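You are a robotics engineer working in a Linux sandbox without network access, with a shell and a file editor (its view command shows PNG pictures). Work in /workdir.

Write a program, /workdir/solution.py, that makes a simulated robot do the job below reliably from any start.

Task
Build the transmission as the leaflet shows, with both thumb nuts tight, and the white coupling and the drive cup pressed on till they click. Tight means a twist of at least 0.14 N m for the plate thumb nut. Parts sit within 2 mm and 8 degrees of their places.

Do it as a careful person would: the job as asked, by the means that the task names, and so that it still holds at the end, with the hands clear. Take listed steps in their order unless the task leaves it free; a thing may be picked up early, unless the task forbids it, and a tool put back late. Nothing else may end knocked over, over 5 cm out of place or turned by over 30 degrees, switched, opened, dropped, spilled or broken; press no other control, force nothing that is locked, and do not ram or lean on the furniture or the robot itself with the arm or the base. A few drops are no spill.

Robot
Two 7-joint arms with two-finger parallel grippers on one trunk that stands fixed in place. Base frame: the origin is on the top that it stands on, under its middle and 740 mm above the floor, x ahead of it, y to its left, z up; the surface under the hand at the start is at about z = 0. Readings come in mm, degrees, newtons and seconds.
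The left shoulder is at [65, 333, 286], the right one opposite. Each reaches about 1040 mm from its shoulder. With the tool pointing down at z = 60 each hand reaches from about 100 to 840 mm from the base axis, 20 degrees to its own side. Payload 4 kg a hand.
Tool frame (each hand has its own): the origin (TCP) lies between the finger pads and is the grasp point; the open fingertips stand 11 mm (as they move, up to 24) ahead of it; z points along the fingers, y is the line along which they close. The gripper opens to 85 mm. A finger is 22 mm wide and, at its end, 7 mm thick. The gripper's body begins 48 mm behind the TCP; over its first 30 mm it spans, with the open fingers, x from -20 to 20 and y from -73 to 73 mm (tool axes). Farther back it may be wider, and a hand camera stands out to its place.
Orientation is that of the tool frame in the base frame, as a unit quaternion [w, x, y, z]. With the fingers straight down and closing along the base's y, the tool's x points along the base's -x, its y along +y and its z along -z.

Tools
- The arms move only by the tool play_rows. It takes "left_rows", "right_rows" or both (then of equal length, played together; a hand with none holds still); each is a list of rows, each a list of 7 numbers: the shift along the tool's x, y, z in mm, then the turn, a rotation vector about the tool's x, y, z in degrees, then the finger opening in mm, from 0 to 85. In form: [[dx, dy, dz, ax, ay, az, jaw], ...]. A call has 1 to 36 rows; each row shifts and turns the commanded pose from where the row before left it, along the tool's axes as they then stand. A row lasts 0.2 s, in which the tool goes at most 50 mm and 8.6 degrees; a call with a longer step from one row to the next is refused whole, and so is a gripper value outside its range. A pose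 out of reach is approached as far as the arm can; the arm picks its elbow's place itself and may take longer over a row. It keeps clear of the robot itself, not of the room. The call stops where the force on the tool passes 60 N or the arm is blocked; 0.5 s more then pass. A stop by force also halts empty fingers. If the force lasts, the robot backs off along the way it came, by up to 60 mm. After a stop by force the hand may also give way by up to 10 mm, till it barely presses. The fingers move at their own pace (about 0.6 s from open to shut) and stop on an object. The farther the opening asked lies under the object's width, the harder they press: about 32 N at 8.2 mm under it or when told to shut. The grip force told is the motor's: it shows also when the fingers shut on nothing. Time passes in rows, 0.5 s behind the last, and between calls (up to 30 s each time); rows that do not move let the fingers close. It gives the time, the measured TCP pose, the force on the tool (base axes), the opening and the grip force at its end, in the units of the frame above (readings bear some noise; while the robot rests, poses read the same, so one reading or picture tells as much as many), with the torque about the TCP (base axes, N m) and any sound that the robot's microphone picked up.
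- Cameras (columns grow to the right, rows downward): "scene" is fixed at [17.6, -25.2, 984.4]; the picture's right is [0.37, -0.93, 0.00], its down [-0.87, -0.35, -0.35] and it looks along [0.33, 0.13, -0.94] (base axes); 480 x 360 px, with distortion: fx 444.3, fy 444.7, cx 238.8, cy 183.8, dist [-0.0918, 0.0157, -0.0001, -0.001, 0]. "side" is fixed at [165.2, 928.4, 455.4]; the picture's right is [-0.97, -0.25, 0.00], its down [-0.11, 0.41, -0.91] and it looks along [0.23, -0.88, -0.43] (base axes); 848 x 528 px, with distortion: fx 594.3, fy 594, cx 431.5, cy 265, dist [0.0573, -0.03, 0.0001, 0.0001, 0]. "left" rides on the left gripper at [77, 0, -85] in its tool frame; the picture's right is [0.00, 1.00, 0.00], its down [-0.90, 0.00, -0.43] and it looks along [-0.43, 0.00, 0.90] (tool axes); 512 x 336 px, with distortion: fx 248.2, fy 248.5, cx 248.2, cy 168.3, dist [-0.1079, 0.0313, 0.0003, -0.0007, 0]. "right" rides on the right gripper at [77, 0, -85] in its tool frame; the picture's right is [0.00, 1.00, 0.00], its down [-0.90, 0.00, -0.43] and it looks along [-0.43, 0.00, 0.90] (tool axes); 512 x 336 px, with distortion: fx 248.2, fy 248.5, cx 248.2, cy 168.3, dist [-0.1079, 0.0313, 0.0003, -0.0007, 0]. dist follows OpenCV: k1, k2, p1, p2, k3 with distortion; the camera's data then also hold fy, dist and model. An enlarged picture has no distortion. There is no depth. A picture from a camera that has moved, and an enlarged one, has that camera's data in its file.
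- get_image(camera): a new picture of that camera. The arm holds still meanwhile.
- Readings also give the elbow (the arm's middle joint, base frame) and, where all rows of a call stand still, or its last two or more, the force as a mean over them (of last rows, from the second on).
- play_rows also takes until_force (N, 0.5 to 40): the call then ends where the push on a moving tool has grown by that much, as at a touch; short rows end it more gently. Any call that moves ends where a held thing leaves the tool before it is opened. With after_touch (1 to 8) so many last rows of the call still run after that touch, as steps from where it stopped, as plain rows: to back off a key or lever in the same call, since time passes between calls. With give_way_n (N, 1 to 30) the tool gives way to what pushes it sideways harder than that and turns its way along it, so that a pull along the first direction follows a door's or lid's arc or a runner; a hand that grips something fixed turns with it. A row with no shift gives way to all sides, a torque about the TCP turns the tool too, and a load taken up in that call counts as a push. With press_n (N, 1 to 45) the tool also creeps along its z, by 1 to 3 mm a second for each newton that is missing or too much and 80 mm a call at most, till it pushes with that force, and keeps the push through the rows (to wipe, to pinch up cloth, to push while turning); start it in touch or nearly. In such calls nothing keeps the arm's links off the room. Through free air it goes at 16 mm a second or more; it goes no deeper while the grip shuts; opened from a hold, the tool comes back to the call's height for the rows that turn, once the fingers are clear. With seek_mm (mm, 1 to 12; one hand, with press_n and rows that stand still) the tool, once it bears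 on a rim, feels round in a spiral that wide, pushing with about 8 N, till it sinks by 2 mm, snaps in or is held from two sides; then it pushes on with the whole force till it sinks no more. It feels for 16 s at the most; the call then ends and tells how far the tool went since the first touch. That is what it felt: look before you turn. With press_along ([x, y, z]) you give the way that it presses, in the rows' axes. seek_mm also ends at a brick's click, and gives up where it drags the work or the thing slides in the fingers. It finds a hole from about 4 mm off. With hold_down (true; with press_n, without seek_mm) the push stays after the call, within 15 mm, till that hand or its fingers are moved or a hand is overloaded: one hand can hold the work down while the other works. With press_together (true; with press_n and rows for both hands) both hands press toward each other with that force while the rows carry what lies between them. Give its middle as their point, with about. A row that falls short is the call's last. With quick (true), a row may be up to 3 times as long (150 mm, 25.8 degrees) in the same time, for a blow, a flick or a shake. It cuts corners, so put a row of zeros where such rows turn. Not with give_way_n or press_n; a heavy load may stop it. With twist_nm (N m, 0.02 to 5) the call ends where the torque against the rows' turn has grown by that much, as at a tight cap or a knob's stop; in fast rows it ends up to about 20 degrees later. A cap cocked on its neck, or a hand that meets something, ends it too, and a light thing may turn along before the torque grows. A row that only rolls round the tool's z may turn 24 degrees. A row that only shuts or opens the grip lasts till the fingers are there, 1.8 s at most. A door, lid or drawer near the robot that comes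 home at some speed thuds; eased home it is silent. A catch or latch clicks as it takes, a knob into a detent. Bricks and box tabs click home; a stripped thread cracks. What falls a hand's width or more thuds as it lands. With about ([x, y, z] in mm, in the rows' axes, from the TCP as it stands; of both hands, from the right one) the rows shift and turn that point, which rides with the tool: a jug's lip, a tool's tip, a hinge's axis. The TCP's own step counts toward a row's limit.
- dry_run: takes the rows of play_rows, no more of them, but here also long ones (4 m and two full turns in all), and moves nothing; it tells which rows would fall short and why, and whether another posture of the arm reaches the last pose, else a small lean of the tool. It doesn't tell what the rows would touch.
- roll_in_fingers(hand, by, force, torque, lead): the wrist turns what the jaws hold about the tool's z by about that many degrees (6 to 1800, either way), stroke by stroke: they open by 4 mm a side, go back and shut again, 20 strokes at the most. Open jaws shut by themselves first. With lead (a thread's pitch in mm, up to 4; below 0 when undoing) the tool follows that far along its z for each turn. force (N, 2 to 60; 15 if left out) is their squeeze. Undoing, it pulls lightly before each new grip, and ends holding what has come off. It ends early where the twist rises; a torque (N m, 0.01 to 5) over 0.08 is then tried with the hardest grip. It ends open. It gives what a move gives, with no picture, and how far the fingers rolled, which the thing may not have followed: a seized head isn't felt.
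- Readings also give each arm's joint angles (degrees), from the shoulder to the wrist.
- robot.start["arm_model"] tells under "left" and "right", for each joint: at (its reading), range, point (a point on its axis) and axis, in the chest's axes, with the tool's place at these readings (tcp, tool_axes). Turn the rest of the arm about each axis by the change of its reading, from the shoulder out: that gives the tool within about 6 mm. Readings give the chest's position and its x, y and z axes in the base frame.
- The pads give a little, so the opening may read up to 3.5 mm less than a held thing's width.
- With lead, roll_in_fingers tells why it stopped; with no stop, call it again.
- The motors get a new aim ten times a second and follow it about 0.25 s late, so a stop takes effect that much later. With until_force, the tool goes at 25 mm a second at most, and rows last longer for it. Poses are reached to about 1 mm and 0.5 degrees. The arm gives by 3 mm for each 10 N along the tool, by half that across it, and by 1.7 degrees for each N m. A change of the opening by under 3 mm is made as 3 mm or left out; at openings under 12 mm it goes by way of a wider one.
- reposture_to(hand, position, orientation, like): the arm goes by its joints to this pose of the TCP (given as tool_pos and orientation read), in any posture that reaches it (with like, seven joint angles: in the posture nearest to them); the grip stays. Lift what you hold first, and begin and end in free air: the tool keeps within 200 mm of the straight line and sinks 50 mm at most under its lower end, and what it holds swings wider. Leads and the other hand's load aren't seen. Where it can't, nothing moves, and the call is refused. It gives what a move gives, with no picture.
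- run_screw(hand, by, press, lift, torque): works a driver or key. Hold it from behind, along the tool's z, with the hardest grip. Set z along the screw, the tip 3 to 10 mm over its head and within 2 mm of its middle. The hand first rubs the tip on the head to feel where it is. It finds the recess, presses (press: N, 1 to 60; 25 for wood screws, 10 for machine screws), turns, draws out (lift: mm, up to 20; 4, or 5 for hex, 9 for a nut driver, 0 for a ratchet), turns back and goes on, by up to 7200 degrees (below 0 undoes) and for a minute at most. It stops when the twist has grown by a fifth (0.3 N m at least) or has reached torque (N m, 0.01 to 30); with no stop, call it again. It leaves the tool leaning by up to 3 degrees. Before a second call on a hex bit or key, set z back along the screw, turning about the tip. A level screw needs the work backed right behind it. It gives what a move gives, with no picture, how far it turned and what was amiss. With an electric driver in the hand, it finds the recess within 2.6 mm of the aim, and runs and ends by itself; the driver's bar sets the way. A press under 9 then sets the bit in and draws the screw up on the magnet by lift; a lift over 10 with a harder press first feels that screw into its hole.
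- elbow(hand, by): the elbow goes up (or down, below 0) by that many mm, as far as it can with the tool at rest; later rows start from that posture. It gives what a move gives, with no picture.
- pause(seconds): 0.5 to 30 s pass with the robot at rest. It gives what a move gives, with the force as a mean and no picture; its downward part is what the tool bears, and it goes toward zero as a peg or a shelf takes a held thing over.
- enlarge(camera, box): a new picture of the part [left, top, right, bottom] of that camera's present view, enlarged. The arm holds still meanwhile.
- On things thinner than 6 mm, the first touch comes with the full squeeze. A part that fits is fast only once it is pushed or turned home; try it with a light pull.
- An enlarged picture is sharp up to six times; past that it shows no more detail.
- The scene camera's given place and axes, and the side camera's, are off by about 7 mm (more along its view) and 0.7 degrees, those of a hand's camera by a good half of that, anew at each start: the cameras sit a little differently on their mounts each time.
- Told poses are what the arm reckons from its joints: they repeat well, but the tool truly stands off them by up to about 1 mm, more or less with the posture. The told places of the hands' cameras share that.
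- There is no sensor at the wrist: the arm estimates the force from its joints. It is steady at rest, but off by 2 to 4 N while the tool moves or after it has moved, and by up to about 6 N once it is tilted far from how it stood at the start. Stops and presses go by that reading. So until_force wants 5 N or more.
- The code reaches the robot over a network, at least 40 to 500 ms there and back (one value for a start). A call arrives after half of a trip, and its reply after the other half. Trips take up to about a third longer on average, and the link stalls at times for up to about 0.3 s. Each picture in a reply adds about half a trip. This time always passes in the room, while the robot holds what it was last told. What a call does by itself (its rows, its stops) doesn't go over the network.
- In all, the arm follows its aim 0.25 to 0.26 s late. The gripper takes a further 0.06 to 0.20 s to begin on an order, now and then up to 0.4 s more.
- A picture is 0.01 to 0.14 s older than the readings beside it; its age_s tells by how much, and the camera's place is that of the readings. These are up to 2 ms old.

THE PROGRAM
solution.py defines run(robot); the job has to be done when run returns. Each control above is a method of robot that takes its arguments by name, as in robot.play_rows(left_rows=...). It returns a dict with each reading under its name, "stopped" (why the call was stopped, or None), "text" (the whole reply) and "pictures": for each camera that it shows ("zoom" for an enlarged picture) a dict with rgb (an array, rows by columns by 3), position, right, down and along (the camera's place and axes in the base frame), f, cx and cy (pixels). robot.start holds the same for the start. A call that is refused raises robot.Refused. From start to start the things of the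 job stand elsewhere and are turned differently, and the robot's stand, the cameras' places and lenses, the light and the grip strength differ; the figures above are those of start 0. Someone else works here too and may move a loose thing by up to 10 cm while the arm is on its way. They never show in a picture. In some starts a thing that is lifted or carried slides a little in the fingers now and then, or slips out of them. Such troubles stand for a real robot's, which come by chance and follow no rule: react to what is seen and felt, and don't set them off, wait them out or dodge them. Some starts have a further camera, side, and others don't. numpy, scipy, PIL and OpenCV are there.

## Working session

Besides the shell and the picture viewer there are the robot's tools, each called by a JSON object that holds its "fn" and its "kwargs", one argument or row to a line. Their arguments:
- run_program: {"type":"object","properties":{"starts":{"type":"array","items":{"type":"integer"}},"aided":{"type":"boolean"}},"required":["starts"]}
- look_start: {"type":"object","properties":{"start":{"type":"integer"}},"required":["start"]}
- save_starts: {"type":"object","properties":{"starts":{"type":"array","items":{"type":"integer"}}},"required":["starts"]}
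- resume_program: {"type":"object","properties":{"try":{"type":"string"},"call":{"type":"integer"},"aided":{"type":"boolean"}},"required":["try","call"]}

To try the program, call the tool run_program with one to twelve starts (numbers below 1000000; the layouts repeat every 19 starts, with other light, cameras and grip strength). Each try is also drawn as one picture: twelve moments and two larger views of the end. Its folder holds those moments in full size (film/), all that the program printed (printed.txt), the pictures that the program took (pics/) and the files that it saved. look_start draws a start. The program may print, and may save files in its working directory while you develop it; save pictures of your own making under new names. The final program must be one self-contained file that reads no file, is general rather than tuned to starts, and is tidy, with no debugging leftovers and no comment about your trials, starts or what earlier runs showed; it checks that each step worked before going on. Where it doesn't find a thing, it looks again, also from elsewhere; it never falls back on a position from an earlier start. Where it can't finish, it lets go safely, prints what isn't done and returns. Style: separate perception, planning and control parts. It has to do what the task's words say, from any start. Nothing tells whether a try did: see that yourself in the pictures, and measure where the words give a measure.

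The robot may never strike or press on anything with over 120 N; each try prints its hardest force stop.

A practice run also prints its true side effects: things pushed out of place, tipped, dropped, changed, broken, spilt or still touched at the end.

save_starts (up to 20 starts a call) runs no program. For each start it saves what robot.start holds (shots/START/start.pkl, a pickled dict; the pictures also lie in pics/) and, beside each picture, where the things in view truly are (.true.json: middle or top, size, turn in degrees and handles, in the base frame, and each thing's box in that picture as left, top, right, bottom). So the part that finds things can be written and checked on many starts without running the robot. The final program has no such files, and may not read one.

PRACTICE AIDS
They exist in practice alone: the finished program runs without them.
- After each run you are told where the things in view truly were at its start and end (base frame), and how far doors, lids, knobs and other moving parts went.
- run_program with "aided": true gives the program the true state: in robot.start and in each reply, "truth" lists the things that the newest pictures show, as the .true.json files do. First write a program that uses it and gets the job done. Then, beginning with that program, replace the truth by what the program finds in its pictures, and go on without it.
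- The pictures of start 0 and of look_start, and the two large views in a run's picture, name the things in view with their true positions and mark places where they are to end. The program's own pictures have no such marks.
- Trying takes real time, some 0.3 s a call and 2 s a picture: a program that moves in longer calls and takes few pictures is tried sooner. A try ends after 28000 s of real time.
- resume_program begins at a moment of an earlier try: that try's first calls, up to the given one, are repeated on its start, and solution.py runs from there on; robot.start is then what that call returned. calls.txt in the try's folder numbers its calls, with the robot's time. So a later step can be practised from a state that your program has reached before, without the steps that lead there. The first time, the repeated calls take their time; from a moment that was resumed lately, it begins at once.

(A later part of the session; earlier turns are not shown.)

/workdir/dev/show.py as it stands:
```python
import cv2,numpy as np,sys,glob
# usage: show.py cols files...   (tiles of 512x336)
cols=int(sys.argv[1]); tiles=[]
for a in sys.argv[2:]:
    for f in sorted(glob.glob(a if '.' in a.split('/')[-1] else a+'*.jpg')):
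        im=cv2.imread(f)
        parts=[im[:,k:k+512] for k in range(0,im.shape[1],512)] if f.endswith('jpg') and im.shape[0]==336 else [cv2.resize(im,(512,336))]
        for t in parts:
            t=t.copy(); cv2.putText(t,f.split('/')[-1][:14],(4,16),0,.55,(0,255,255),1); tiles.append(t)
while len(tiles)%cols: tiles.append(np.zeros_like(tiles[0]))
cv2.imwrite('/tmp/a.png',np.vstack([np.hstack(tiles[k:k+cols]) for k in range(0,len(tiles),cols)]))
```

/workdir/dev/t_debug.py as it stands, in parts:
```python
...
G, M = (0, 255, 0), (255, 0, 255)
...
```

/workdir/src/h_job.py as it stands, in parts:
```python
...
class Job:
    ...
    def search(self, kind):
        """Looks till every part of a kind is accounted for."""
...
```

```bash
cd /workdir; cat > dev/stat.py <<'EOF'
import re,sys,glob,collections,numpy as np
np.set_printoptions(precision=1,suppress=True,linewidth=220)
T=collections.defaultdict(list); M=collections.defaultdict(list); Bs=[]
for d in sys.argv[1:]:
  for f in sorted(glob.glob(f'/workdir/runs/{d}*/printed.txt')):
    prev=None
    for l in open(f):
        m=re.search(r'touch (.*) over (\S+)',l)
        if m: T[m[1]+(' 2nd' if prev==m[1] else '')].append(float(m[2])); prev=m[1]
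        elif '  .. ' not in l: prev=None
        m=re.search(r's (\D*) misfit \[(.*?)\] s(\S+)',l)
        if m: M[m[1]].append([*map(float,m[2].split()),float(m[3])*10])
        m=re.search(r'  base d\d+ .* s(\d\.\d+)',l)
        if m: Bs.append(float(m[1]))
for k in sorted(T): print('touch',k,np.sort(T[k]) if len(T[k])<26 else np.percentile(T[k],[0,5,25,50,75,90,95,100]),len(T[k]))
for k in sorted(M):
    a=np.array(M[k]); print('misfit',k,len(a),*[f'{n}{np.percentile(a[:,j],[0,10,50,90,100])}' for j,n in enumerate(('aside','over','tilt','score'))])
print('base scores',np.percentile(Bs,[0,1,5,25,50])*100)
EOF
python3 dev/stat.py 016; grep -h -E "drive cup (misfit|over)|snap" runs/016_start{0,21,25,11}/printed.txt | cut -c1-110; sed -n '/PLAN lower idler/,/PLAN idler gear/p' runs/016_start11/printed.txt | cut -c1-170 | grep -v -E "again|there"
```

```text
touch bearing [-0.1  0.9  1.4  2.2  2.9  4.5  9.8 10.7] 41
touch bearing 2nd [ 2.4  3.9  4.5  4.5  9.   9.  10. ] 7
touch coupling [5.  6.6 6.7 7.3] 4
touch coupling 2nd [3.7 3.9 4.3 4.6] 4
touch drive cup [0.7 1.5 1.6 1.8] 4
touch idler gear [0.  0.5 0.5 0.6 0.7 1.1 1.5] 7
touch large gear [0.1 0.1 0.2 0.3 1.  1.  1.2] 7
touch sleeve [ 0.2  0.5  0.6  0.7  0.7  0.8  0.9  0.9  1.   1.3  1.8 44.2] 12
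touch sleeve 2nd [-0.5] 1
touch small gear [-0.5 -0.1 -0.1 -0.   0.3  2.4 10.7 10.8 10.9 11.1 11.1 11.3] 12
touch small gear 2nd [ 1.1 10.2 10.2 10.3 10.4 10.7] 6
touch thumb nut [2.9 3.3 3.8 4.1 4.3 4.5 4.6 4.7 4.9 5.3 5.4 5.4 5.6 6.3] 14
touch thumb nut 2nd [3.3 3.3 3.4 3.6 3.8 3.9 4.2 4.5 4.8] 9
touch upper plate [-0.4 -0.4 -0.4 -0.3  0.3] 5
misfit bearing 39 aside[0.  0.1 0.3 0.6 0.7] over[-1.5 -0.2  0.3  0.6  0.9] tilt[0.3 0.7 1.3 2.8 4. ] score[3.1 7.  7.9 8.5 8.8]
misfit coupling 8 aside[0.  0.2 0.5 0.8 0.9] over[0.5 0.9 3.  5.8 6.1] tilt[0.5 0.6 1.1 2.  2.6] score[5.9 5.9 6.  6.3 6.6]
misfit drive cup 8 aside[0.3 0.4 0.5 1.  1.3] over[-0.4  0.3  1.3  2.1  2.2] tilt[0.8 0.8 1.2 2.4 2.4] score[6.1 6.1 7.  7.5 8.1]
misfit idler gear 7 aside[0.2 0.3 0.7 1.  1.1] over[-0.4 -0.3  0.4  1.   1.4] tilt[0.5 0.6 0.7 0.9 0.9] score[4.2 4.3 5.  5.3 5.5]
misfit large gear 7 aside[0.4 0.5 0.6 0.8 0.9] over[-0.1 -0.   0.   0.8  0.8] tilt[0.2 0.2 0.4 0.5 0.7] score[4.5 4.7 5.1 5.4 5.6]
misfit sleeve 12 aside[0.3 0.3 0.5 1.  1.1] over[-0.1  0.5  0.7  1.4  1.4] tilt[0.2 0.2 0.7 1.1 2.2] score[5.7 6.5 7.  7.8 8.2]
misfit small gear 7 aside[0.1 0.2 0.6 0.9 1.1] over[-1.2 -0.8  0.   0.3  0.5] tilt[0.4 0.4 0.6 0.7 0.7] score[5.  5.1 5.7 5.8 5.9]
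misfit thumb nut 23 aside[0.1 0.1 0.3 0.6 0.7] over[-0.8 -0.1  5.4  6.8  7.1] tilt[0.3 0.7 1.3 2.6 3. ] score[5.3 5.6 6.2 6.8 7.9]
misfit upper plate 5 aside[0.5 0.5 0.7 0.8 0.9] over[-0.9 -0.7 -0.2  0.   0. ] tilt[0.1 0.3 0.8 1.1 1.1] score[6.9 7.1 7.5 8.4 8.5]
base scores [41.  56.4 67.  74.  77. ]
[695 t1364]   touch drive cup over 1.6 [0.04 0.19] F [ 0.2 -1.3  0.1]
[702 t1370]   slot d156 0.1s drive cup misfit [0.54 1.99 1.01] s0.71 
[706 t1377]   .. play_rows  snap None
[712 t1382]   slot d158 0.1s drive cup misfit [0.32 0.64 0.75] s0.70 
[747 t1434]   .. play_rows  snap None
[661 t1258]   touch drive cup over 1.8 [-0.23  0.04] F [ 0.3 -1.4  0.5]
[668 t1264]   slot d149 0.1s drive cup misfit [0.4  1.93 2.33] s0.66 
[672 t1270]   .. play_rows  snap None
[678 t1274]   slot d151 0.1s drive cup misfit [0.37 0.58 2.41] s0.61 
[713 t1328]   .. play_rows  snap None
[576 t1105]   touch drive cup over 0.7 [-0.37 -0.31] F [-0.4 -1.4  1.7]
[583 t1110]   slot d135 0.1s drive cup misfit [0.38 1.95 2.14] s0.61 
[587 t1117]   .. play_rows  snap None
[593 t1120]   slot d137 0.1s drive cup misfit [ 0.66 -0.4   0.87] s0.81 
[655 t1208]   .. play_rows  snap None
[657 t1454]   touch drive cup over 1.5 [ 0.06 -0.27] F [ 2.  -2.2 -1.4]
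[664 t1461]   slot d154 0.1s drive cup misfit [1.28 2.24 1.2 ] s0.73 
[668 t1468]   .. play_rows  snap None
[674 t1472]   slot d156 0.1s drive cup misfit [0.84 0.64 1.19] s0.70 
[709 t1531]   .. play_rows  snap None
[103 t203] PLAN lower idler bearing 5.8s right from [296.95 217.31  17.64] lean 0 tilt 0 w 22 open 38 cost 2.4 
[117 t233]   hand d014 0.1s foot [ 0.27  0.16 26.34] change [ 0.11  0.16 -0.25] [-0.09 -0.46  0.  ] s0.84
[121 t238]   base d015 0.2s [338.37 -16.53   0.15] lean 0.2 hd -90.1 moved [-0.53  0.84  0.  ] s0.77
[125 t242]   hand d016 0.1s foot [ 0.56  0.15 25.87] change [ 0.29 -0.01 -0.46] [-0.11 -0.01 -0.  ] s0.89
[125 t242]   seat d017 vs base [ 0.04  0.01 -0.01] alone [ 0.32 -0.02 -0.07]
[127 t245]   touch bearing over 10.7 [ 0.02 -0.33] F [-0.5 -2.  -1. ]
[128 t262]   touch bearing over 9.0 [-2.95  0.15] F [ 0.4 -2.5  6.4]
[132 t264]   hand d018 0.1s foot [-0.27  0.21 26.56] change [-0.83  0.06  0.68] [0.07 6.61 0.  ] s0.73
[132 t264]   seat d019 vs base [ 0.04  0.   -0.01] alone [ 0.21 -0.04 -0.02]
[134 t268]   touch bearing over 9.8 [0.57 0.48] F [-1.  -1.5 -0.8]
[135 t285]   touch bearing over 9.0 [-0.46  4.3 ] F [-2.7 -2.2  5.8]
[139 t287]   hand d020 0.0s foot [-0.11  0.29 26.21] change [ 0.16  0.07 -0.35] [ 0.17  1.51 -0.04] s0.77
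[139 t287]   seat d021 vs base [ 0.08  0.   -0.03] alone [0.27 0.17 0.  ]
[141 t291]   touch bearing over 10.1 [0.07 0.8 ] F [-1.2 -1.3  1.1]
[142 t301]   touch bearing over 10.0 [-4.83  7.56] F [-2.  -1.4  6.3]
[147 t308]   hand d022 0.1s foot [-0.17  0.33 25.95] change [-0.06  0.05 -0.26] [ 0.15  1.08 -0.04] s0.72
lower idler bearing: the bearing does not go in
[151 t316] PLAN lower idler bearing 3.1s right from [244.92 161.67  17.49] lean 0 tilt 0 w 22 open 38 cost 1.1 
[164 t335]   hand d025 0.1s foot [-0.69  0.18 26.63] change [0.01 0.18 0.01] [-0.12 -0.31  0.  ] s0.83
[168 t342]   base d026 0.3s [338.45 -16.45  -0.22] lean 0.3 hd -90.0 moved [ 0.07  0.08 -0.36] s0.79
[172 t346]   hand d027 0.1s foot [-0.51  0.15 26.27] change [ 0.18 -0.03 -0.36] [-0.16 -0.19 -0.  ] s0.85
[172 t346]   seat d028 vs base [-0.02  0.    0.02] alone [-0.02 -0.02 -0.01]
[174 t350]   touch bearing over 2.2 [0.23 0.34] F [ 0.5 -1.2 -0.8]
[180 t356]   base d029 0.1s [338.51 -16.45  -0.42] lean 0.3 hd -89.9 moved [ 0.06 -0.   -0.21] s0.74
[180 t356]   slot d030 0.1s bearing misfit [0.13 0.33 1.14] s0.76 truth[sealed bearing d[ 0.53 -0.45 -0.64] tilt0]
[180 t356] PLAN lower axle bearing 2.0s right from [296.99 274.02  16.71] lean 0 tilt 0 w 22 open 38 cost 0.8 
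[193 t374]   hand d033 0.1s foot [ 0.2   0.2  26.44] change [0.13 0.2  0.04] [ 0.01 -0.2   0.  ] s0.86
[197 t380]   base d034 0.3s [338.52 -16.51  -0.1 ] lean 0.3 hd -90.0 moved [ 0.01 -0.06  0.32] s0.84
[201 t383]   hand d035 0.1s foot [ 0.25  0.17 26.29] change [ 0.05 -0.02 -0.15] [ 0.02 -0.17  0.  ] s0.92
[201 t383]   seat d036 vs base [-0.06 -0.01 -0.05] alone [-0.15  0.   -0.06]
[203 t387]   touch bearing over 2.1 [-0.23  0.17] F [-0.9 -0.8  0. ]
[209 t393]   base d037 0.1s [338.74 -16.85  -1.15] lean 0.3 hd -90.1 moved [ 0.22 -0.34 -1.05] s0.75
[209 t393]   slot d038 0.1s bearing misfit [0.19 0.34 2.76] s0.70 truth[sealed bearing d[ 0.86 -0.76 -1.15] tilt0]
[209 t393] PLAN small gear 6.2s right from [173.4  362.94  27.51] lean 0 tilt -15 w 7.5 open 23.5 cost 4.4 
[222 t423]   hand d041 0.1s foot [10.56  0.03 61.57] change [ 0.66  0.03 -1.43] [ 0.17 -0.31 -0.09] s0.54
[226 t430]   base d042 0.2s [338.36 -16.24  -0.24] lean 0.3 hd -89.9 moved [-0.38  0.61  0.91] s0.83
[230 t433]   hand d043 0.1s foot [10.55  0.06 61.07] change [-0.01  0.04 -0.5 ] [-0.   -0.36  0.  ] s0.53
[230 t433]   seat d044 vs base [-0.32 -0.08 -0.01] alone [0.2  0.14 0.02]
[232 t437]   touch small gear over 11.1 [0.05 0.01] F [ 1.9 -2.4 -1.5]
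[233 t442]   touch small gear over 10.2 [0.49 0.3 ] F [-0.3 -2.   5.4]
[237 t444]   hand d045 0.1s foot [10.92  0.19 60.89] change [ 0.37  0.13 -0.18] [-0.1   0.42  0.05] s0.49
[237 t444]   seat d046 vs base [-0.19  0.07 -0.04] alone [0.24 0.15 0.05]
[239 t448]   touch small gear over 10.7 [0.97 0.49] F [ 1.  -1.6  0.1]
[240 t453]   touch small gear over 10.3 [1.48 1.44] F [ 0.6 -0.5  4.7]
[244 t455]   hand d047 0.1s foot [10.99  0.16 60.78] change [ 0.07 -0.03 -0.11] [ 0.02 -0.05 -0.01] s0.51
[244 t455]   seat d048 vs base [-0.19 -0.08 -0.02] alone [0.18 0.   0.01]
[246 t458]   touch small gear over 10.9 [ 0.49 -0.14] F [ 0.5 -2.   0. ]
[247 t463]   touch small gear over 10.2 [1.14 1.4 ] F [-0.9  0.   7.1]
[252 t471]   hand d049 0.1s foot [11.17  0.15 60.69] change [ 0.18 -0.01 -0.09] [ 0.01 -0.03 -0.01] s0.55
small gear: the small gear does not go in
[256 t480] PLAN small gear 4.1s right from [173.7  363.27  27.36] lean 0 tilt -15 w 7.5 open 23.5 cost 3.9 
[269 t500]   hand d052 0.1s foot [10.83  0.06 61.38] change [ 0.48  0.06 -1.4 ] [ 0.15 -0.55 -0.08] s0.53
[273 t507]   base d053 0.1s [338.64 -16.44  -0.06] lean 0.4 hd -90.0 moved [ 0.28 -0.21  0.18] s0.77
[277 t510]   hand d054 0.1s foot [10.92  0.13 60.83] change [ 0.09  0.08 -0.55] [-0.01 -0.51  0.  ] s0.51
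[277 t510]   seat d055 vs base [-0.1   0.34 -0.01] alone [ 0.14 -0.02  0.02]
[279 t514]   touch small gear over 10.8 [0.69 0.13] F [ 0.3 -1.8  0.4]
[280 t518]   touch small gear over 10.4 [1.31 0.6 ] F [ 0.4 -1.5  7.4]
[284 t521]   hand d056 0.1s foot [11.13  0.22 60.3 ] change [ 0.21  0.08 -0.53] [-0.06 -0.32  0.03] s0.53
[284 t521]   seat d057 vs base [-0.14  0.34 -0.01] alone [ 0.19 -0.02  0.02]
[286 t524]   touch small gear over 11.3 [0.44 0.24] F [-0.2 -1.9  1. ]
[287 t529]   touch small gear over 10.7 [1.52 1.25] F [ 0.4 -0.8  5.9]
[291 t531]   hand d058 0.1s foot [11.16  0.21 60.27] change [ 0.03 -0.01 -0.03] [-0.    0.02  0.  ] s0.54
[291 t531]   seat d059 vs base [ 0.06  0.05 -0.  ] alone [-0.17 -0.44  0.01]
[293 t535]   touch small gear over 11.1 [-0.11 -0.39] F [ 1.3 -0.5 -0.8]
[294 t540]   touch small gear over 1.1 [1.09 0.61] F [ 0.5 -1.2  5.3]
[300 t546]   base d060 0.1s [338.42 -16.34  -0.45] lean 0.4 hd -90.1 moved [-0.22  0.1  -0.39] s0.80
[300 t546]   slot d061 0.1s small gear misfit [0.1  0.1  0.67] s0.59 truth[small gear d[ 1.03 -1.26 -0.09] tilt0]
[300 t546] PLAN idler gear 2.2s right from [298.99 385.76  24.17] lean 0 tilt 10 w 7.5 open 23.5 cost 2.5 
```

```bash
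cd /workdir; sed -n '1,/PLAN lower idler/p' runs/016_start11/printed.txt | cut -c1-170 | tail -12; python3 dev/show.py 3 runs/016_start11/d011 runs/016_start11/d017 runs/016_start11/d021 runs/016_start11/d030 runs/016_start11/d044 runs/016_start11/d059 runs/016_start11/d010
```

```text
[73 t133] PLAN lower motor bearing 7.3s left from [297.11 161.53  17.13] lean 0 tilt 0 w 22 open 38 cost 2.5 
[78 t169]   again bearing d004 0.0s [296.83 161.67  13.92] lean 0.1 hd -0.0 moved [-0.28  0.14  0.29] s0.81 truth[sealed bearing d[ 0.83 -1.33 -0.58] tilt0]
[81 t172]   there True [296.8  161.81  13.25] 0.68/0.79 d005
[86 t178]   hand d006 0.0s foot [ 0.45  0.31 25.21] change [ 0.28  0.31 -0.73] [ 0.15 -0.48  0.  ] s0.85
[90 t183]   base d007 0.1s [338.46 -17.36   0.46] lean 0.1 hd -89.9 moved [-0.29  0.22  0.46] s0.72
[94 t186]   hand d008 0.0s foot [ 0.74  0.34 24.79] change [ 0.29  0.03 -0.42] [0.15 0.01 0.  ] s0.87
[94 t186]   seat d009 vs base [-0.03  0.03 -0.06] alone [-0.19  0.23  0.08]
[96 t190]   touch bearing over 5.1 [-0.02 -0.27] F [ 0.4  0.3 -0.3]
[97 t197]   touch bearing over 3.9 [ -4.23 -10.54] F [1.8 0.3 5.3]
[103 t203]   base d010 0.1s [338.9  -17.37   0.15] lean 0.1 hd -89.9 moved [ 0.44 -0.01 -0.31] s0.76
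[103 t203]   slot d011 0.1s bearing misfit [ 0.29 -1.47  0.73] s0.31 
[103 t203] PLAN lower idler bearing 5.8s right from [296.95 217.31  17.64] lean 0 tilt 0 w 22 open 38 cost 2.4 
```

View /tmp/a.png

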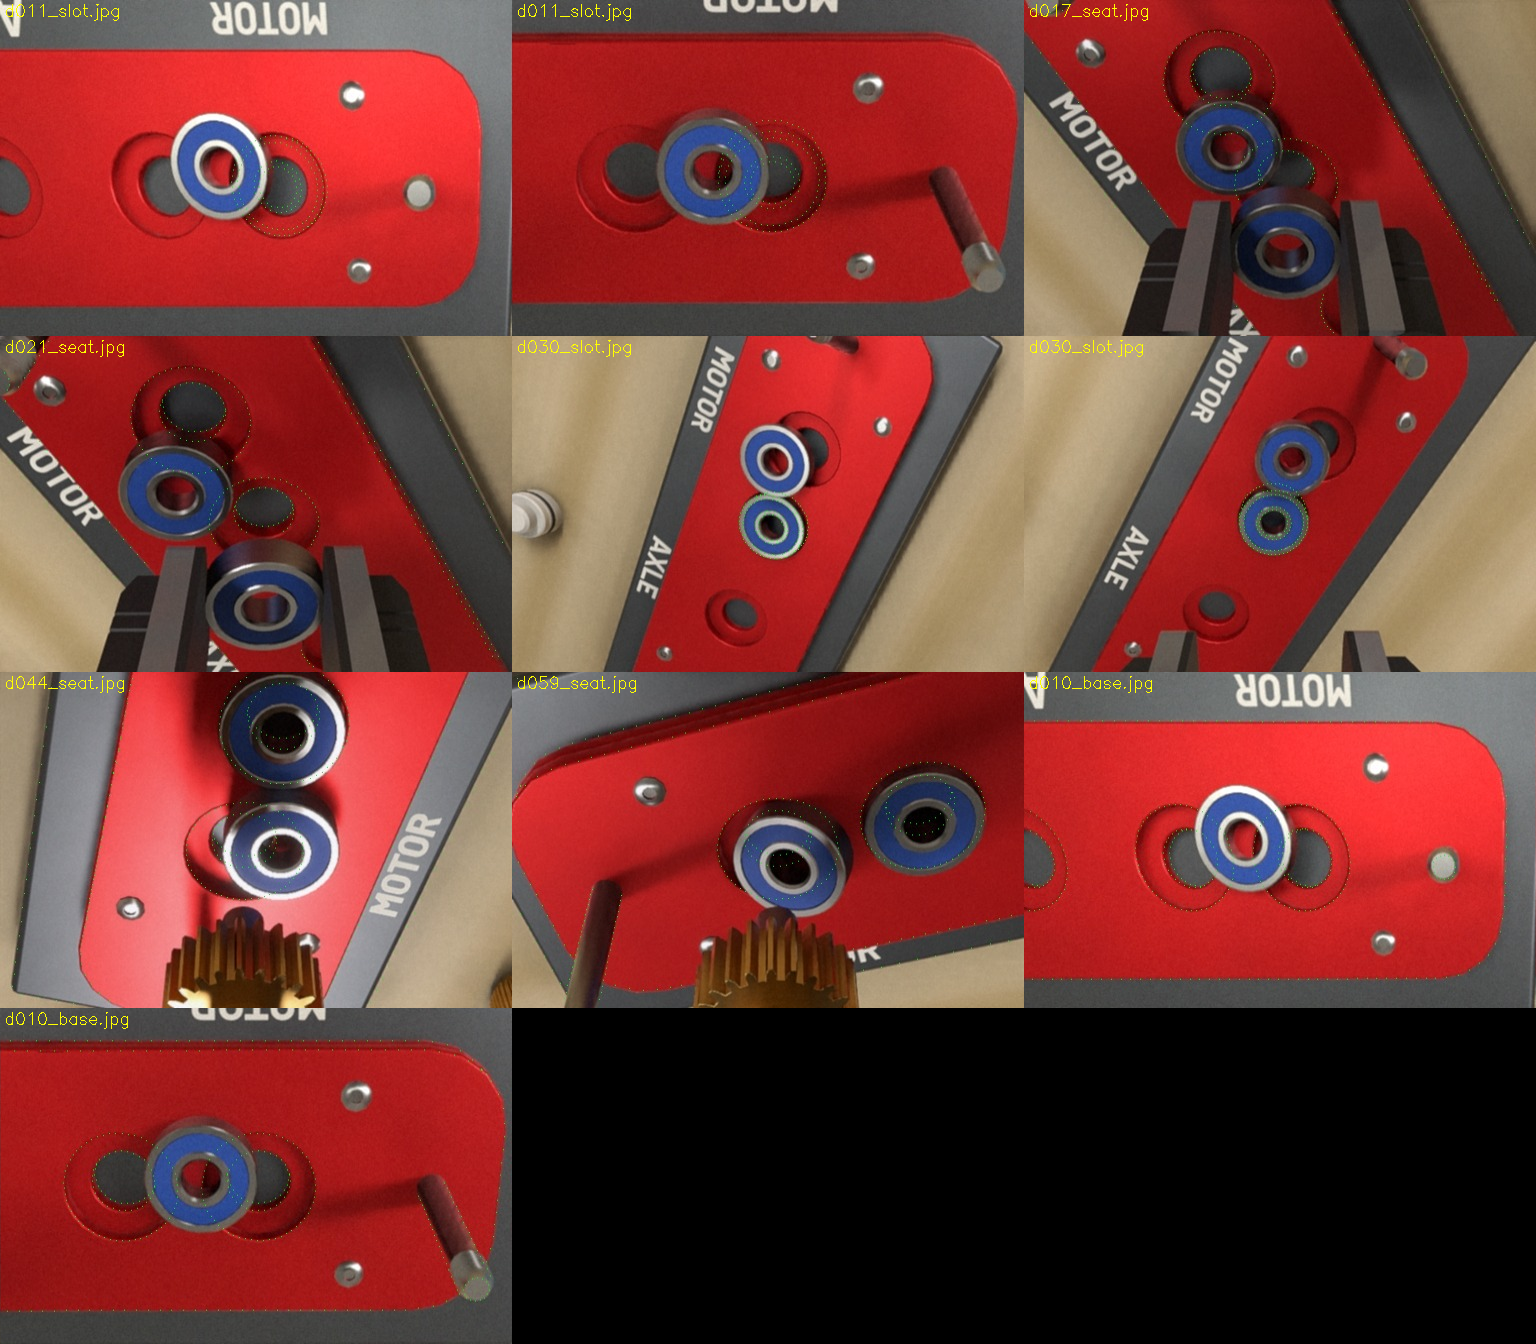

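```bash
cd /workdir; ls; ls src dev runs | head -120; wc -l src/*.py
```

```text
dev
pics
runs
shots
solution.py
src
start0
dev:
all_scenes.sh
ba.py
cal_test.py
chart.py
col.py
common.py
corr.pkl
crops.py
dbg.py
ed.py
fit0.py
g1.py
g2.py
g3.py
kin0.py
leaf.py
lib0.py
mk.py
mont.py
plan_test.py
q1.py
rp.py
scene_test.py
show.py
stat.py
t_debug.py
t_survey.py
x_jit.py

runs:
002_start1
003_start0
004_start0
005_start0
006_start0
007_start0
008_start19
009_start0
009_start1
009_start11
009_start5
010_start21
010_start22
010_start23
010_start25
010_start26
010_start27
010_start28
010_start29
010_start31
010_start32
010_start33
010_start34
011_start35
011_start36
011_start37
012_start0
013_start0
014_start0
014_start21
014_start23
014_start25
015_start23
016_start0
016_start1
016_start11
016_start21
016_start22
016_start25
016_start27
016_start5

src:
a_head.py
b_kit.py
c_see.py
d_scene.py
e_plan.py
f_grasp.py
g_arm.py
h_job.py
   210 src/a_head.py
   186 src/b_kit.py
   313 src/c_see.py
   456 src/d_scene.py
    53 src/e_plan.py
   338 src/f_grasp.py
   241 src/g_arm.py
   354 src/h_job.py
  2151 total
```

```bash
cd /workdir; cat src/a_head.py src/b_kit.py
```

```text
"""Builds the crawler transmission shown on the leaflet, with two arms and their hand cameras.

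Parts of this file: geometry, the kit, perception, planning, control and the job.
Lengths are in mm and angles in degrees; a pose is a 4 x 4 matrix.
"""
import contextlib
import itertools
import math
from dataclasses import dataclass, field
from enum import IntEnum
from functools import cache, cached_property

import cv2
import numpy as np
from scipy import ndimage
from scipy.spatial.transform import Rotation


class Trouble(Exception):
    """A step did not go as planned, and may be tried again."""


class GiveUp(Exception):
    """The job cannot be finished."""


# ======================================================================================
# Geometry
# ======================================================================================

def frame(rotation=np.eye(3), position=(0, 0, 0)):
    pose = np.eye(4)
    pose[:3, :3], pose[:3, 3] = rotation, position
    return pose


def inverse(pose):
    return np.linalg.inv(pose)


def apply(pose, points):
    return np.asarray(points) @ pose[:3, :3].T + pose[:3, 3]


def shift(x=0.0, y=0.0, z=0.0):
    return frame(position=(x, y, z))


def turn(axis, degrees):
    return frame(Rotation.from_euler(axis, degrees, degrees=True).as_matrix())


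def twist(step):
    """The pose for a shift (first three numbers) and a rotation vector (last three)."""
    return frame(Rotation.from_rotvec(step[3:], degrees=True).as_matrix(), step[:3])


def untwist(pose):
    return np.r_[pose[:3, 3], Rotation.from_matrix(pose[:3, :3]).as_rotvec(degrees=True)]


def unit(vectors):
    return vectors / (np.linalg.norm(vectors, axis=-1, keepdims=True) + 1e-12)


def angle_between(a, b):
    return math.degrees(math.acos(np.clip(np.dot(a, b), -1, 1)))


def lean(pose):
    """The angle between a pose's z and the vertical."""
    return angle_between(pose[:3, 2], (0, 0, 1))


def heading(pose):
    return math.degrees(math.atan2(pose[1, 0], pose[0, 0]))


def along(start, end):
    """A pose at the start whose z points to the end."""
    return frame(Rotation.align_vectors([end - start], [(0, 0, 1)])[0].as_matrix(), start)


def spun_like(pose, other):
    """The pose, turned about its z so that its x comes nearest to the other's."""
    return pose @ turn("z", heading(inverse(pose) @ other))


def grid(*axes):
    return np.stack(np.meshgrid(*axes, indexing="ij"), -1).reshape(-1, len(axes)).astype(float)


def span(reach, step):
    count = math.ceil(reach / step)
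    return np.arange(-count, count + 1) * step


def circle(radius, z, x=0.0):
    """Edge samples (point and tangent) on a level circle."""
    angle = np.linspace(0, 2 * np.pi, max(16, int(5 * radius)), endpoint=False)
    cos, sin = np.cos(angle), np.sin(angle)
    return np.stack([x + radius * cos, radius * sin, z + 0 * angle, -sin, cos, 0 * angle], 1)


def line(start, end, step):
    start, end = np.array(start, float), np.array(end, float)
    count = max(2, int(np.linalg.norm(end - start) / step))
    share = (np.arange(count) + 0.5)[:, None] / count
    return np.hstack([start + share * (end - start), np.tile(unit(end - start), (count, 1))])


def polygon(corners, z, step=2.5):
    return np.vstack([line((*a, z), (*b, z), step) for a, b in zip(corners, corners[1:] + corners[:1])])


class Shape:
    """A union of upright cylinders (x, y, radius, z0, z1) and boxes (low corner, high corner),
    with its sharp edges and, from the lowest up, its bores (x, radius, z0, z1)."""

    def __init__(self, edges=(), cylinders=(), boxes=(), bores=()):
        self.edges = np.vstack([np.zeros((0, 6)), *edges])
        self.cylinders, self.bores = list(cylinders), list(bores)
        self.boxes = [(np.array(low, float), np.array(high, float)) for low, high in boxes]
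        bounds = self.boxes + [((x - r, y - r, z0), (x + r, y + r, z1)) for x, y, r, z0, z1 in self.cylinders]
        self.low, self.high = np.min([b[0] for b in bounds], 0), np.max([b[1] for b in bounds], 0)
        self.middle = (self.low + self.high) / 2
        self.size = np.linalg.norm(self.high - self.low) / 2

    def corners(self):
        return grid(*zip(self.low, self.high))

    def distance(self, points):
        """The distance of points from the solid; below zero inside it."""
        nearest = np.full(points.shape[:-1], np.inf)
        gaps = [np.maximum(low - points, points - high) for low, high in self.boxes]
        for x, y, radius, z0, z1 in self.cylinders:
            gaps.append(np.stack([np.hypot(points[..., 0] - x, points[..., 1] - y) - radius,
                                  np.maximum(z0 - points[..., 2], points[..., 2] - z1)], -1))
        for gap in gaps:
            outside = np.sqrt((np.maximum(gap, 0) ** 2).sum(-1))
            nearest = np.minimum(nearest, outside + np.minimum(gap.max(-1), 0))
        return nearest

    def relief(self, points):
        """The height of the solid's top, straight over or under points."""
        flat, level = points[..., :2], np.full(points.shape[:-1], -np.inf)
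        tops = [(((flat > low[:2]) & (flat < high[:2])).all(-1), high[2]) for low, high in self.boxes]
        tops += [(np.linalg.norm(flat - (x, y), axis=-1) < radius, z1) for x, y, radius, _, z1 in self.cylinders]
        for within, top in tops:
            level[within & (level < top)] = top
        for x, radius, z0, z1 in reversed(self.bores):
            level[(np.linalg.norm(flat - (x, 0), axis=-1) < radius) & (level == z1)] = z0
        return level

    def hides(self, points, eye, margin):
        """Which points the solid, grown by a margin, hides from the eye."""
        points, hidden = points.copy(), np.zeros(len(points), bool)
        for x, radius, z0, z1 in self.bores:
            within = (np.hypot(points[:, 0] - x, points[:, 1]) < radius + 0.1) & \
                     (points[:, 2] > z0 - 0.1) & (points[:, 2] < z1)
            inner = points[within]
            points[within] = inner + (eye - inner) * ((z1 - inner[:, 2]) / (eye[2] - inner[:, 2]))[:, None]
            hidden |= within & (np.hypot(points[:, 0] - x, points[:, 1]) > radius + 0.1)
        ray = eye - points + 1e-9
        for low, high in self.boxes:
            a, b = (low - margin - points) / ray, (high + margin - points) / ray
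            hidden |= np.maximum(np.minimum(a, b).max(1), 0) < np.minimum(np.maximum(a, b).min(1), 1)
        for x, y, radius, z0, z1 in self.cylinders:
            a, b = (z0 - margin - points[:, 2]) / ray[:, 2], (z1 + margin - points[:, 2]) / ray[:, 2]
            enter, leave = np.maximum(np.minimum(a, b), 0), np.minimum(np.maximum(a, b), 1)
            off, flat = points[:, :2] - (x, y), ray[:, :2]
            closest = np.clip(-(off * flat).sum(1) / (flat ** 2).sum(1), enter, leave)
            hidden |= (enter < leave) & (((off + closest[:, None] * flat) ** 2).sum(1) < (radius + margin) ** 2)
        return hidden

    def outline(self, eye):
        """Samples of the edges and silhouettes that an eye sees."""
        samples = [self.edges]
        for x, y, radius, z0, z1 in self.cylinders:
            away = math.hypot(eye[0] - x, eye[1] - y)
            if away > radius + 0.15 * abs(eye[2] - z1):
                for side in (-1, 1):
                    angle = math.atan2(eye[1] - y, eye[0] - x) + side * math.acos(radius / away)
                    foot = (x + radius * math.cos(angle), y + radius * math.sin(angle))
                    step = 1.2 * math.hypot(away, eye[2] - z1) / away
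                    samples.append(line((*foot, z0), (*foot, z1), step))
        samples = np.vstack(samples)
        return samples[~self.hides(samples[:, :3], eye, -0.15)]


@dataclass(eq=False)
class Solid:
    shape: Shape
    pose: np.ndarray

    @property
    def middle(self):
        return apply(self.pose, self.shape.middle)

    def corners(self):
        return apply(self.pose, self.shape.corners())

    def distance(self, points):
        return self.shape.distance(apply(inverse(self.pose), points))

    def hides(self, points, eye, margin=0.7):
        back = inverse(self.pose)
        return self.shape.hides(apply(back, points), apply(back, eye), margin)


# ======================================================================================
# The kit and the robot's own measures
# ======================================================================================

POCKETS = (-39.0, -11.0, 29.0)  # along the base, from its MOTOR end
STUDS = (-74.0, 74.0)
LOWER_TOP, UPPER_TOP, PLATE_THICKNESS, POCKET_DEPTH, STUD_TOP = 24.0, 63.0, 8.0, 4.0, 69.0
MAT_TOP, PEG_SHOULDER, PLATE_REST = 7.0, 14.0, 15.0
PITCH = 1.0  # of the studs' thread
HUB_FOOT, PUSH_FIT = 8.7, 8.0  # how far a shaft stands out under its hub, and goes into cup or coupling


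Colour = IntEnum("Colour", "WOOD MAT RED BLUE BRASS GREY BLACK GLARE OTHER", start=0)


def plate_shape(bottom, on_block):
    """One of the two red plates; the lower one comes with its block and studs."""
    top = bottom + PLATE_THICKNESS
    floor = top - POCKET_DEPTH
    centres = ((72, 12), (-72, 12), (-72, -12), (72, -12))
    rim = [(x + 15.9 * math.cos(a), y + 15.9 * math.sin(a)) for quarter, (x, y) in enumerate(centres)
           for a in np.radians(90 * quarter + 22.5 * np.arange(5))]
    edges = [polygon(rim, top), polygon(rim, bottom)]
    edges += [circle(r, z, x) for x in POCKETS for r, z in ((11.55, top), (6.5, floor), (6.5, bottom))]
    bores = [(x, *bore) for x in POCKETS for bore in ((6.5, bottom, floor), (11.55, floor, top))]
    boxes = [((-87.9, -12, bottom), (87.9, 12, top)), ((-72, -27.9, bottom), (72, 27.9, top))]
    cylinders = [(x, y, 15.7, bottom, top) for x, y in centres]
    if on_block:
        edges.append(polygon([(97.6, 41.8), (-97.6, 41.8), (-97.6, -41.8), (97.6, -41.8)], bottom - 0.4, 4))
        edges += [circle(2.05, STUD_TOP, x) for x in STUDS]
        boxes.append(((-97.6, -41.8, 0), (97.6, 41.8, bottom - 0.4)))
        cylinders += [(x, 0, 2.9, top, STUD_TOP - 1) for x in STUDS]
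    else:
        edges += [circle(3.6, z, x) for x in STUDS for z in (top, bottom)]
        bores += [(x, 3.6, bottom, top) for x in STUDS]
    return Shape(edges, cylinders, boxes, bores)


def round_shape(cylinders, rims):
    return Shape([circle(*rim) for rim in rims], [(0, 0, *cylinder) for cylinder in cylinders])


def gear_shape(radius, height):
    return round_shape([(3.75, 1.1, height - 1.1), (5.75, HUB_FOOT, 35), (radius, 15, 27)],
                       [(2.6, height), (3.75, height - 1.1), (5.75, 35), (5.75, 27), (radius, 27),
                        (radius, 15), (5.75, 15), (5.75, HUB_FOOT), (3.75, 1.1), (2.6, 0)])


@dataclass(eq=False)
class Kind:
    """A sort of part. Its frame has the origin in the middle of its foot and z along its axis."""
    name: str
    shape: Shape
    height: float
    zones: tuple = ()          # where it may be gripped, the best first: (z0, z1, width)
    hold: float = 8.0          # the length of contact with the pads that is wanted
    drop: float = 0.0          # how far over its seat it may be let go
    reversible: bool = False   # whether either end may be the top
    most_tilt: float = 90.0    # the largest angle between tool and axis when it is fitted
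    colours: tuple = ()        # its own colour first, then those of shade and reflections
    rests: tuple = ()          # the leans in which it can lie when it isn't upright


STEEL = (Colour.GREY, Colour.BLACK, Colour.WOOD, Colour.MAT, Colour.RED)
BRASS = (Colour.BRASS, Colour.GREY, Colour.BLACK, Colour.WOOD, Colour.OTHER)
BLACK = (Colour.BLACK, Colour.GREY)
BASE = Kind("base", plate_shape(LOWER_TOP - PLATE_THICKNESS, True), STUD_TOP)
PLATE = Kind("upper plate", plate_shape(0, False), 8, ((0, 8, 56),), most_tilt=0)
BEARING = Kind("bearing", round_shape([(10.95, 0, 7)], [(r, z) for r in (10.8, 9.45, 5.55, 4.45) for z in (0, 7)]),
               7, ((0, 7, 22),), 4.5, 2.5, True, 20, (Colour.BLUE, *STEEL), (30, 90))
SMALL_GEAR = Kind("small gear", gear_shape(12.8, 56), 56, ((37, 55, 7.5), (15, 27, 23)), 15,
                  colours=BRASS, rests=(63, 90, 105))
IDLER_GEAR = Kind("idler gear", gear_shape(16.8, 48), 48, ((37, 47, 7.5), (15, 27, 31)), 10,
                  colours=STEEL, rests=(52, 90, 119))
LARGE_GEAR = Kind("large gear", gear_shape(24.8, 56), 56, ((37, 55, 7.5), (15, 27, 47)), 15,
                  colours=BLACK, rests=(37, 90, 124))
SLEEVE = Kind("sleeve", round_shape([(7.8, 0, 31)], [(r, z) for r in (7.75, 4.15) for z in (0, 31)]),
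              31, ((0, 31, 15.5),), 14, reversible=True, colours=STEEL, rests=(30, 90))
NUT = Kind("thumb nut", round_shape([(10, 0.5, 13)], [(10, 13), (3.2, 13), (10, 0.5), (3.2, 0)]),
           13, ((1, 13, 20),), 8, reversible=True, most_tilt=40, colours=BRASS, rests=(34, 90))
CUP = Kind("drive cup", round_shape([(8.95, 0, 21)], [(8.9, 21), (6.75, 21), (5.95, 20.2), (8.9, 0), (4, 0)]),
           21, ((0, 21, 18),), 12, colours=BLACK, rests=(30, 90, 180))
COUPLING = Kind("coupling", round_shape([(8, 0, 9.4), (5.5, 9.4, 13.9)],
                                        [(8, 0), (8, 3.9), (8, 5.8), (8, 9.4), (5.5, 13.9), (4.5, 15), (4, 0)]),
                15, ((0, 9.4, 16),), 7, most_tilt=40, colours=(Colour.GREY,), rests=(30, 90, 180))
GEARS, FASTENED = (SMALL_GEAR, IDLER_GEAR, LARGE_GEAR), (NUT, CUP, COUPLING)
ROUND_KINDS = (BEARING, *GEARS, SLEEVE, *FASTENED)


@dataclass(eq=False)
class Part(Solid):
    kind: Kind = None
    score: float = 0.0
    unsure: bool = False  # whether it wants a close look before anything is planned for it


def part_at(kind, pose, score=0.0):
    return Part(kind.shape, pose, kind, score)


@dataclass(eq=False)
class Slot:
    """A part's place in the finished transmission, in the base's frame."""
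    name: str
    kind: Kind
    x: float
    z: float
    host: Kind     # what it goes on or into
    mouth: float   # the height at which its foot first meets the assembly
    filled: bool = False
    done: bool = False

    def pose(self, base):
        return base @ shift(self.x, 0, self.z)

    def part(self, base):
        return part_at(self.kind, self.pose(base))


def leaflet_steps():
    """The slots in the leaflet's order."""
    shafts, ends = list(zip(("motor", "idler", "axle"), POCKETS)), list(zip(("motor", "axle"), STUDS))
    gears = list(zip(GEARS, POCKETS))
    lower, upper = LOWER_TOP - POCKET_DEPTH, UPPER_TOP - POCKET_DEPTH
    gear_foot = lower + BEARING.height - HUB_FOOT
    shaft_top = gear_foot + SMALL_GEAR.height
    return [*(Slot(f"lower {name} bearing", BEARING, x, lower, BASE, LOWER_TOP) for name, x in shafts),
            *(Slot(gear.name, gear, x, gear_foot, BEARING, lower + BEARING.height) for gear, x in gears),
            *(Slot(f"sleeve at the {name} end", SLEEVE, x, LOWER_TOP, BASE, STUD_TOP) for name, x in ends),
            Slot("upper plate", PLATE, 0, UPPER_TOP - PLATE_THICKNESS, BASE, shaft_top),
            *(Slot(f"upper {name} bearing", BEARING, x, upper, PLATE, shaft_top) for name, x in shafts),
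            *(Slot(f"thumb nut at the {name} end", NUT, x, UPPER_TOP, BASE, STUD_TOP) for name, x in ends),
            Slot("drive cup", CUP, POCKETS[2], shaft_top - PUSH_FIT, BEARING, shaft_top),
            Slot("coupling", COUPLING, POCKETS[0], shaft_top - PUSH_FIT, BEARING, shaft_top)]


def box(low, high, pose=np.eye(4)):
    return Solid(Shape(boxes=[(low, high)]), pose)


def post(radius, bottom, top, pose):
    return Solid(Shape(cylinders=[(0, 0, radius, bottom, top)]), pose)


def leaflet_stand(foot, width):
    """The leaning leaflet and the room behind it, from the middle of its front edge."""
    return box((0, -width / 2, -20), (250, width / 2, 305), foot @ turn("y", 25))


COLUMNS = {hand: Solid(Shape(cylinders=[(0, 0, 49, 0, 200), (0, 0, 64, 200, 345)]), shift(60, y))
           for hand, y in (("left", 330), ("right", -330))}
MAST = [post(52, 0, 85, shift()), box((-110, -28, 80), (77, 28, 108)), post(22, 0, 1000, shift(z=105) @ turn("y", -14))]
TOOL_DOWN = turn("y", 180)
FULL_OPENING, PAD_HALF_WIDTH, PAD_LENGTH, WRIST_LENGTH = 85.0, 11.0, 37.5, 310.0


def fingertip(opening):
    """How far the fingertips stand ahead of the TCP."""
    return math.sqrt(57.15 ** 2 - (opening / 2 - 6) ** 2) - 32.85


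def finger_shape(opening):
    """The fingers and their links, as they block the hand camera's view."""
    half, tip = opening / 2, fingertip(opening)
    boxes = []
    for side in (-1, 1):
        for width, inner, outer, near, far in ((11, 0, 7.5, 0, 38), (7.5, 7, 13, 6, 42), (14, 2, 31, 37, 56),
                                               (20, -8, 42, 56, 75)):
            y = sorted((side * (half + inner), side * (half + outer)))
            boxes.append(((-width, y[0], tip - far), (width, y[1], tip - near)))
    return Shape(boxes=boxes)


@cache
def hand_points(opening):
    """Points on the surface of the hand, in the tool's frame; close together at the fingertips."""
    body = [((-20, -73, -97), (20, 73, -48)), ((-38, -38, -175), (38, 38, -95)), ((-57, -15, -122), (-35, 15, -82)),
            ((35, -14, -118), (97, 14, -82)), ((30, -46, -175), (79, 46, -125))]
    found = []
    for low, high in finger_shape(opening).boxes + body:
        step = 4.5 if high[2] > fingertip(opening) - 10 else 14
        points = grid(*(np.linspace(a, b, 2 * math.ceil((b - a) / step / 2) + 1) for a, b in zip(low, high)))
        found.append(points[(np.isclose(points, low) | np.isclose(points, high)).sum(1) >= 2 - (step < 5)])
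    return np.vstack(found)
```

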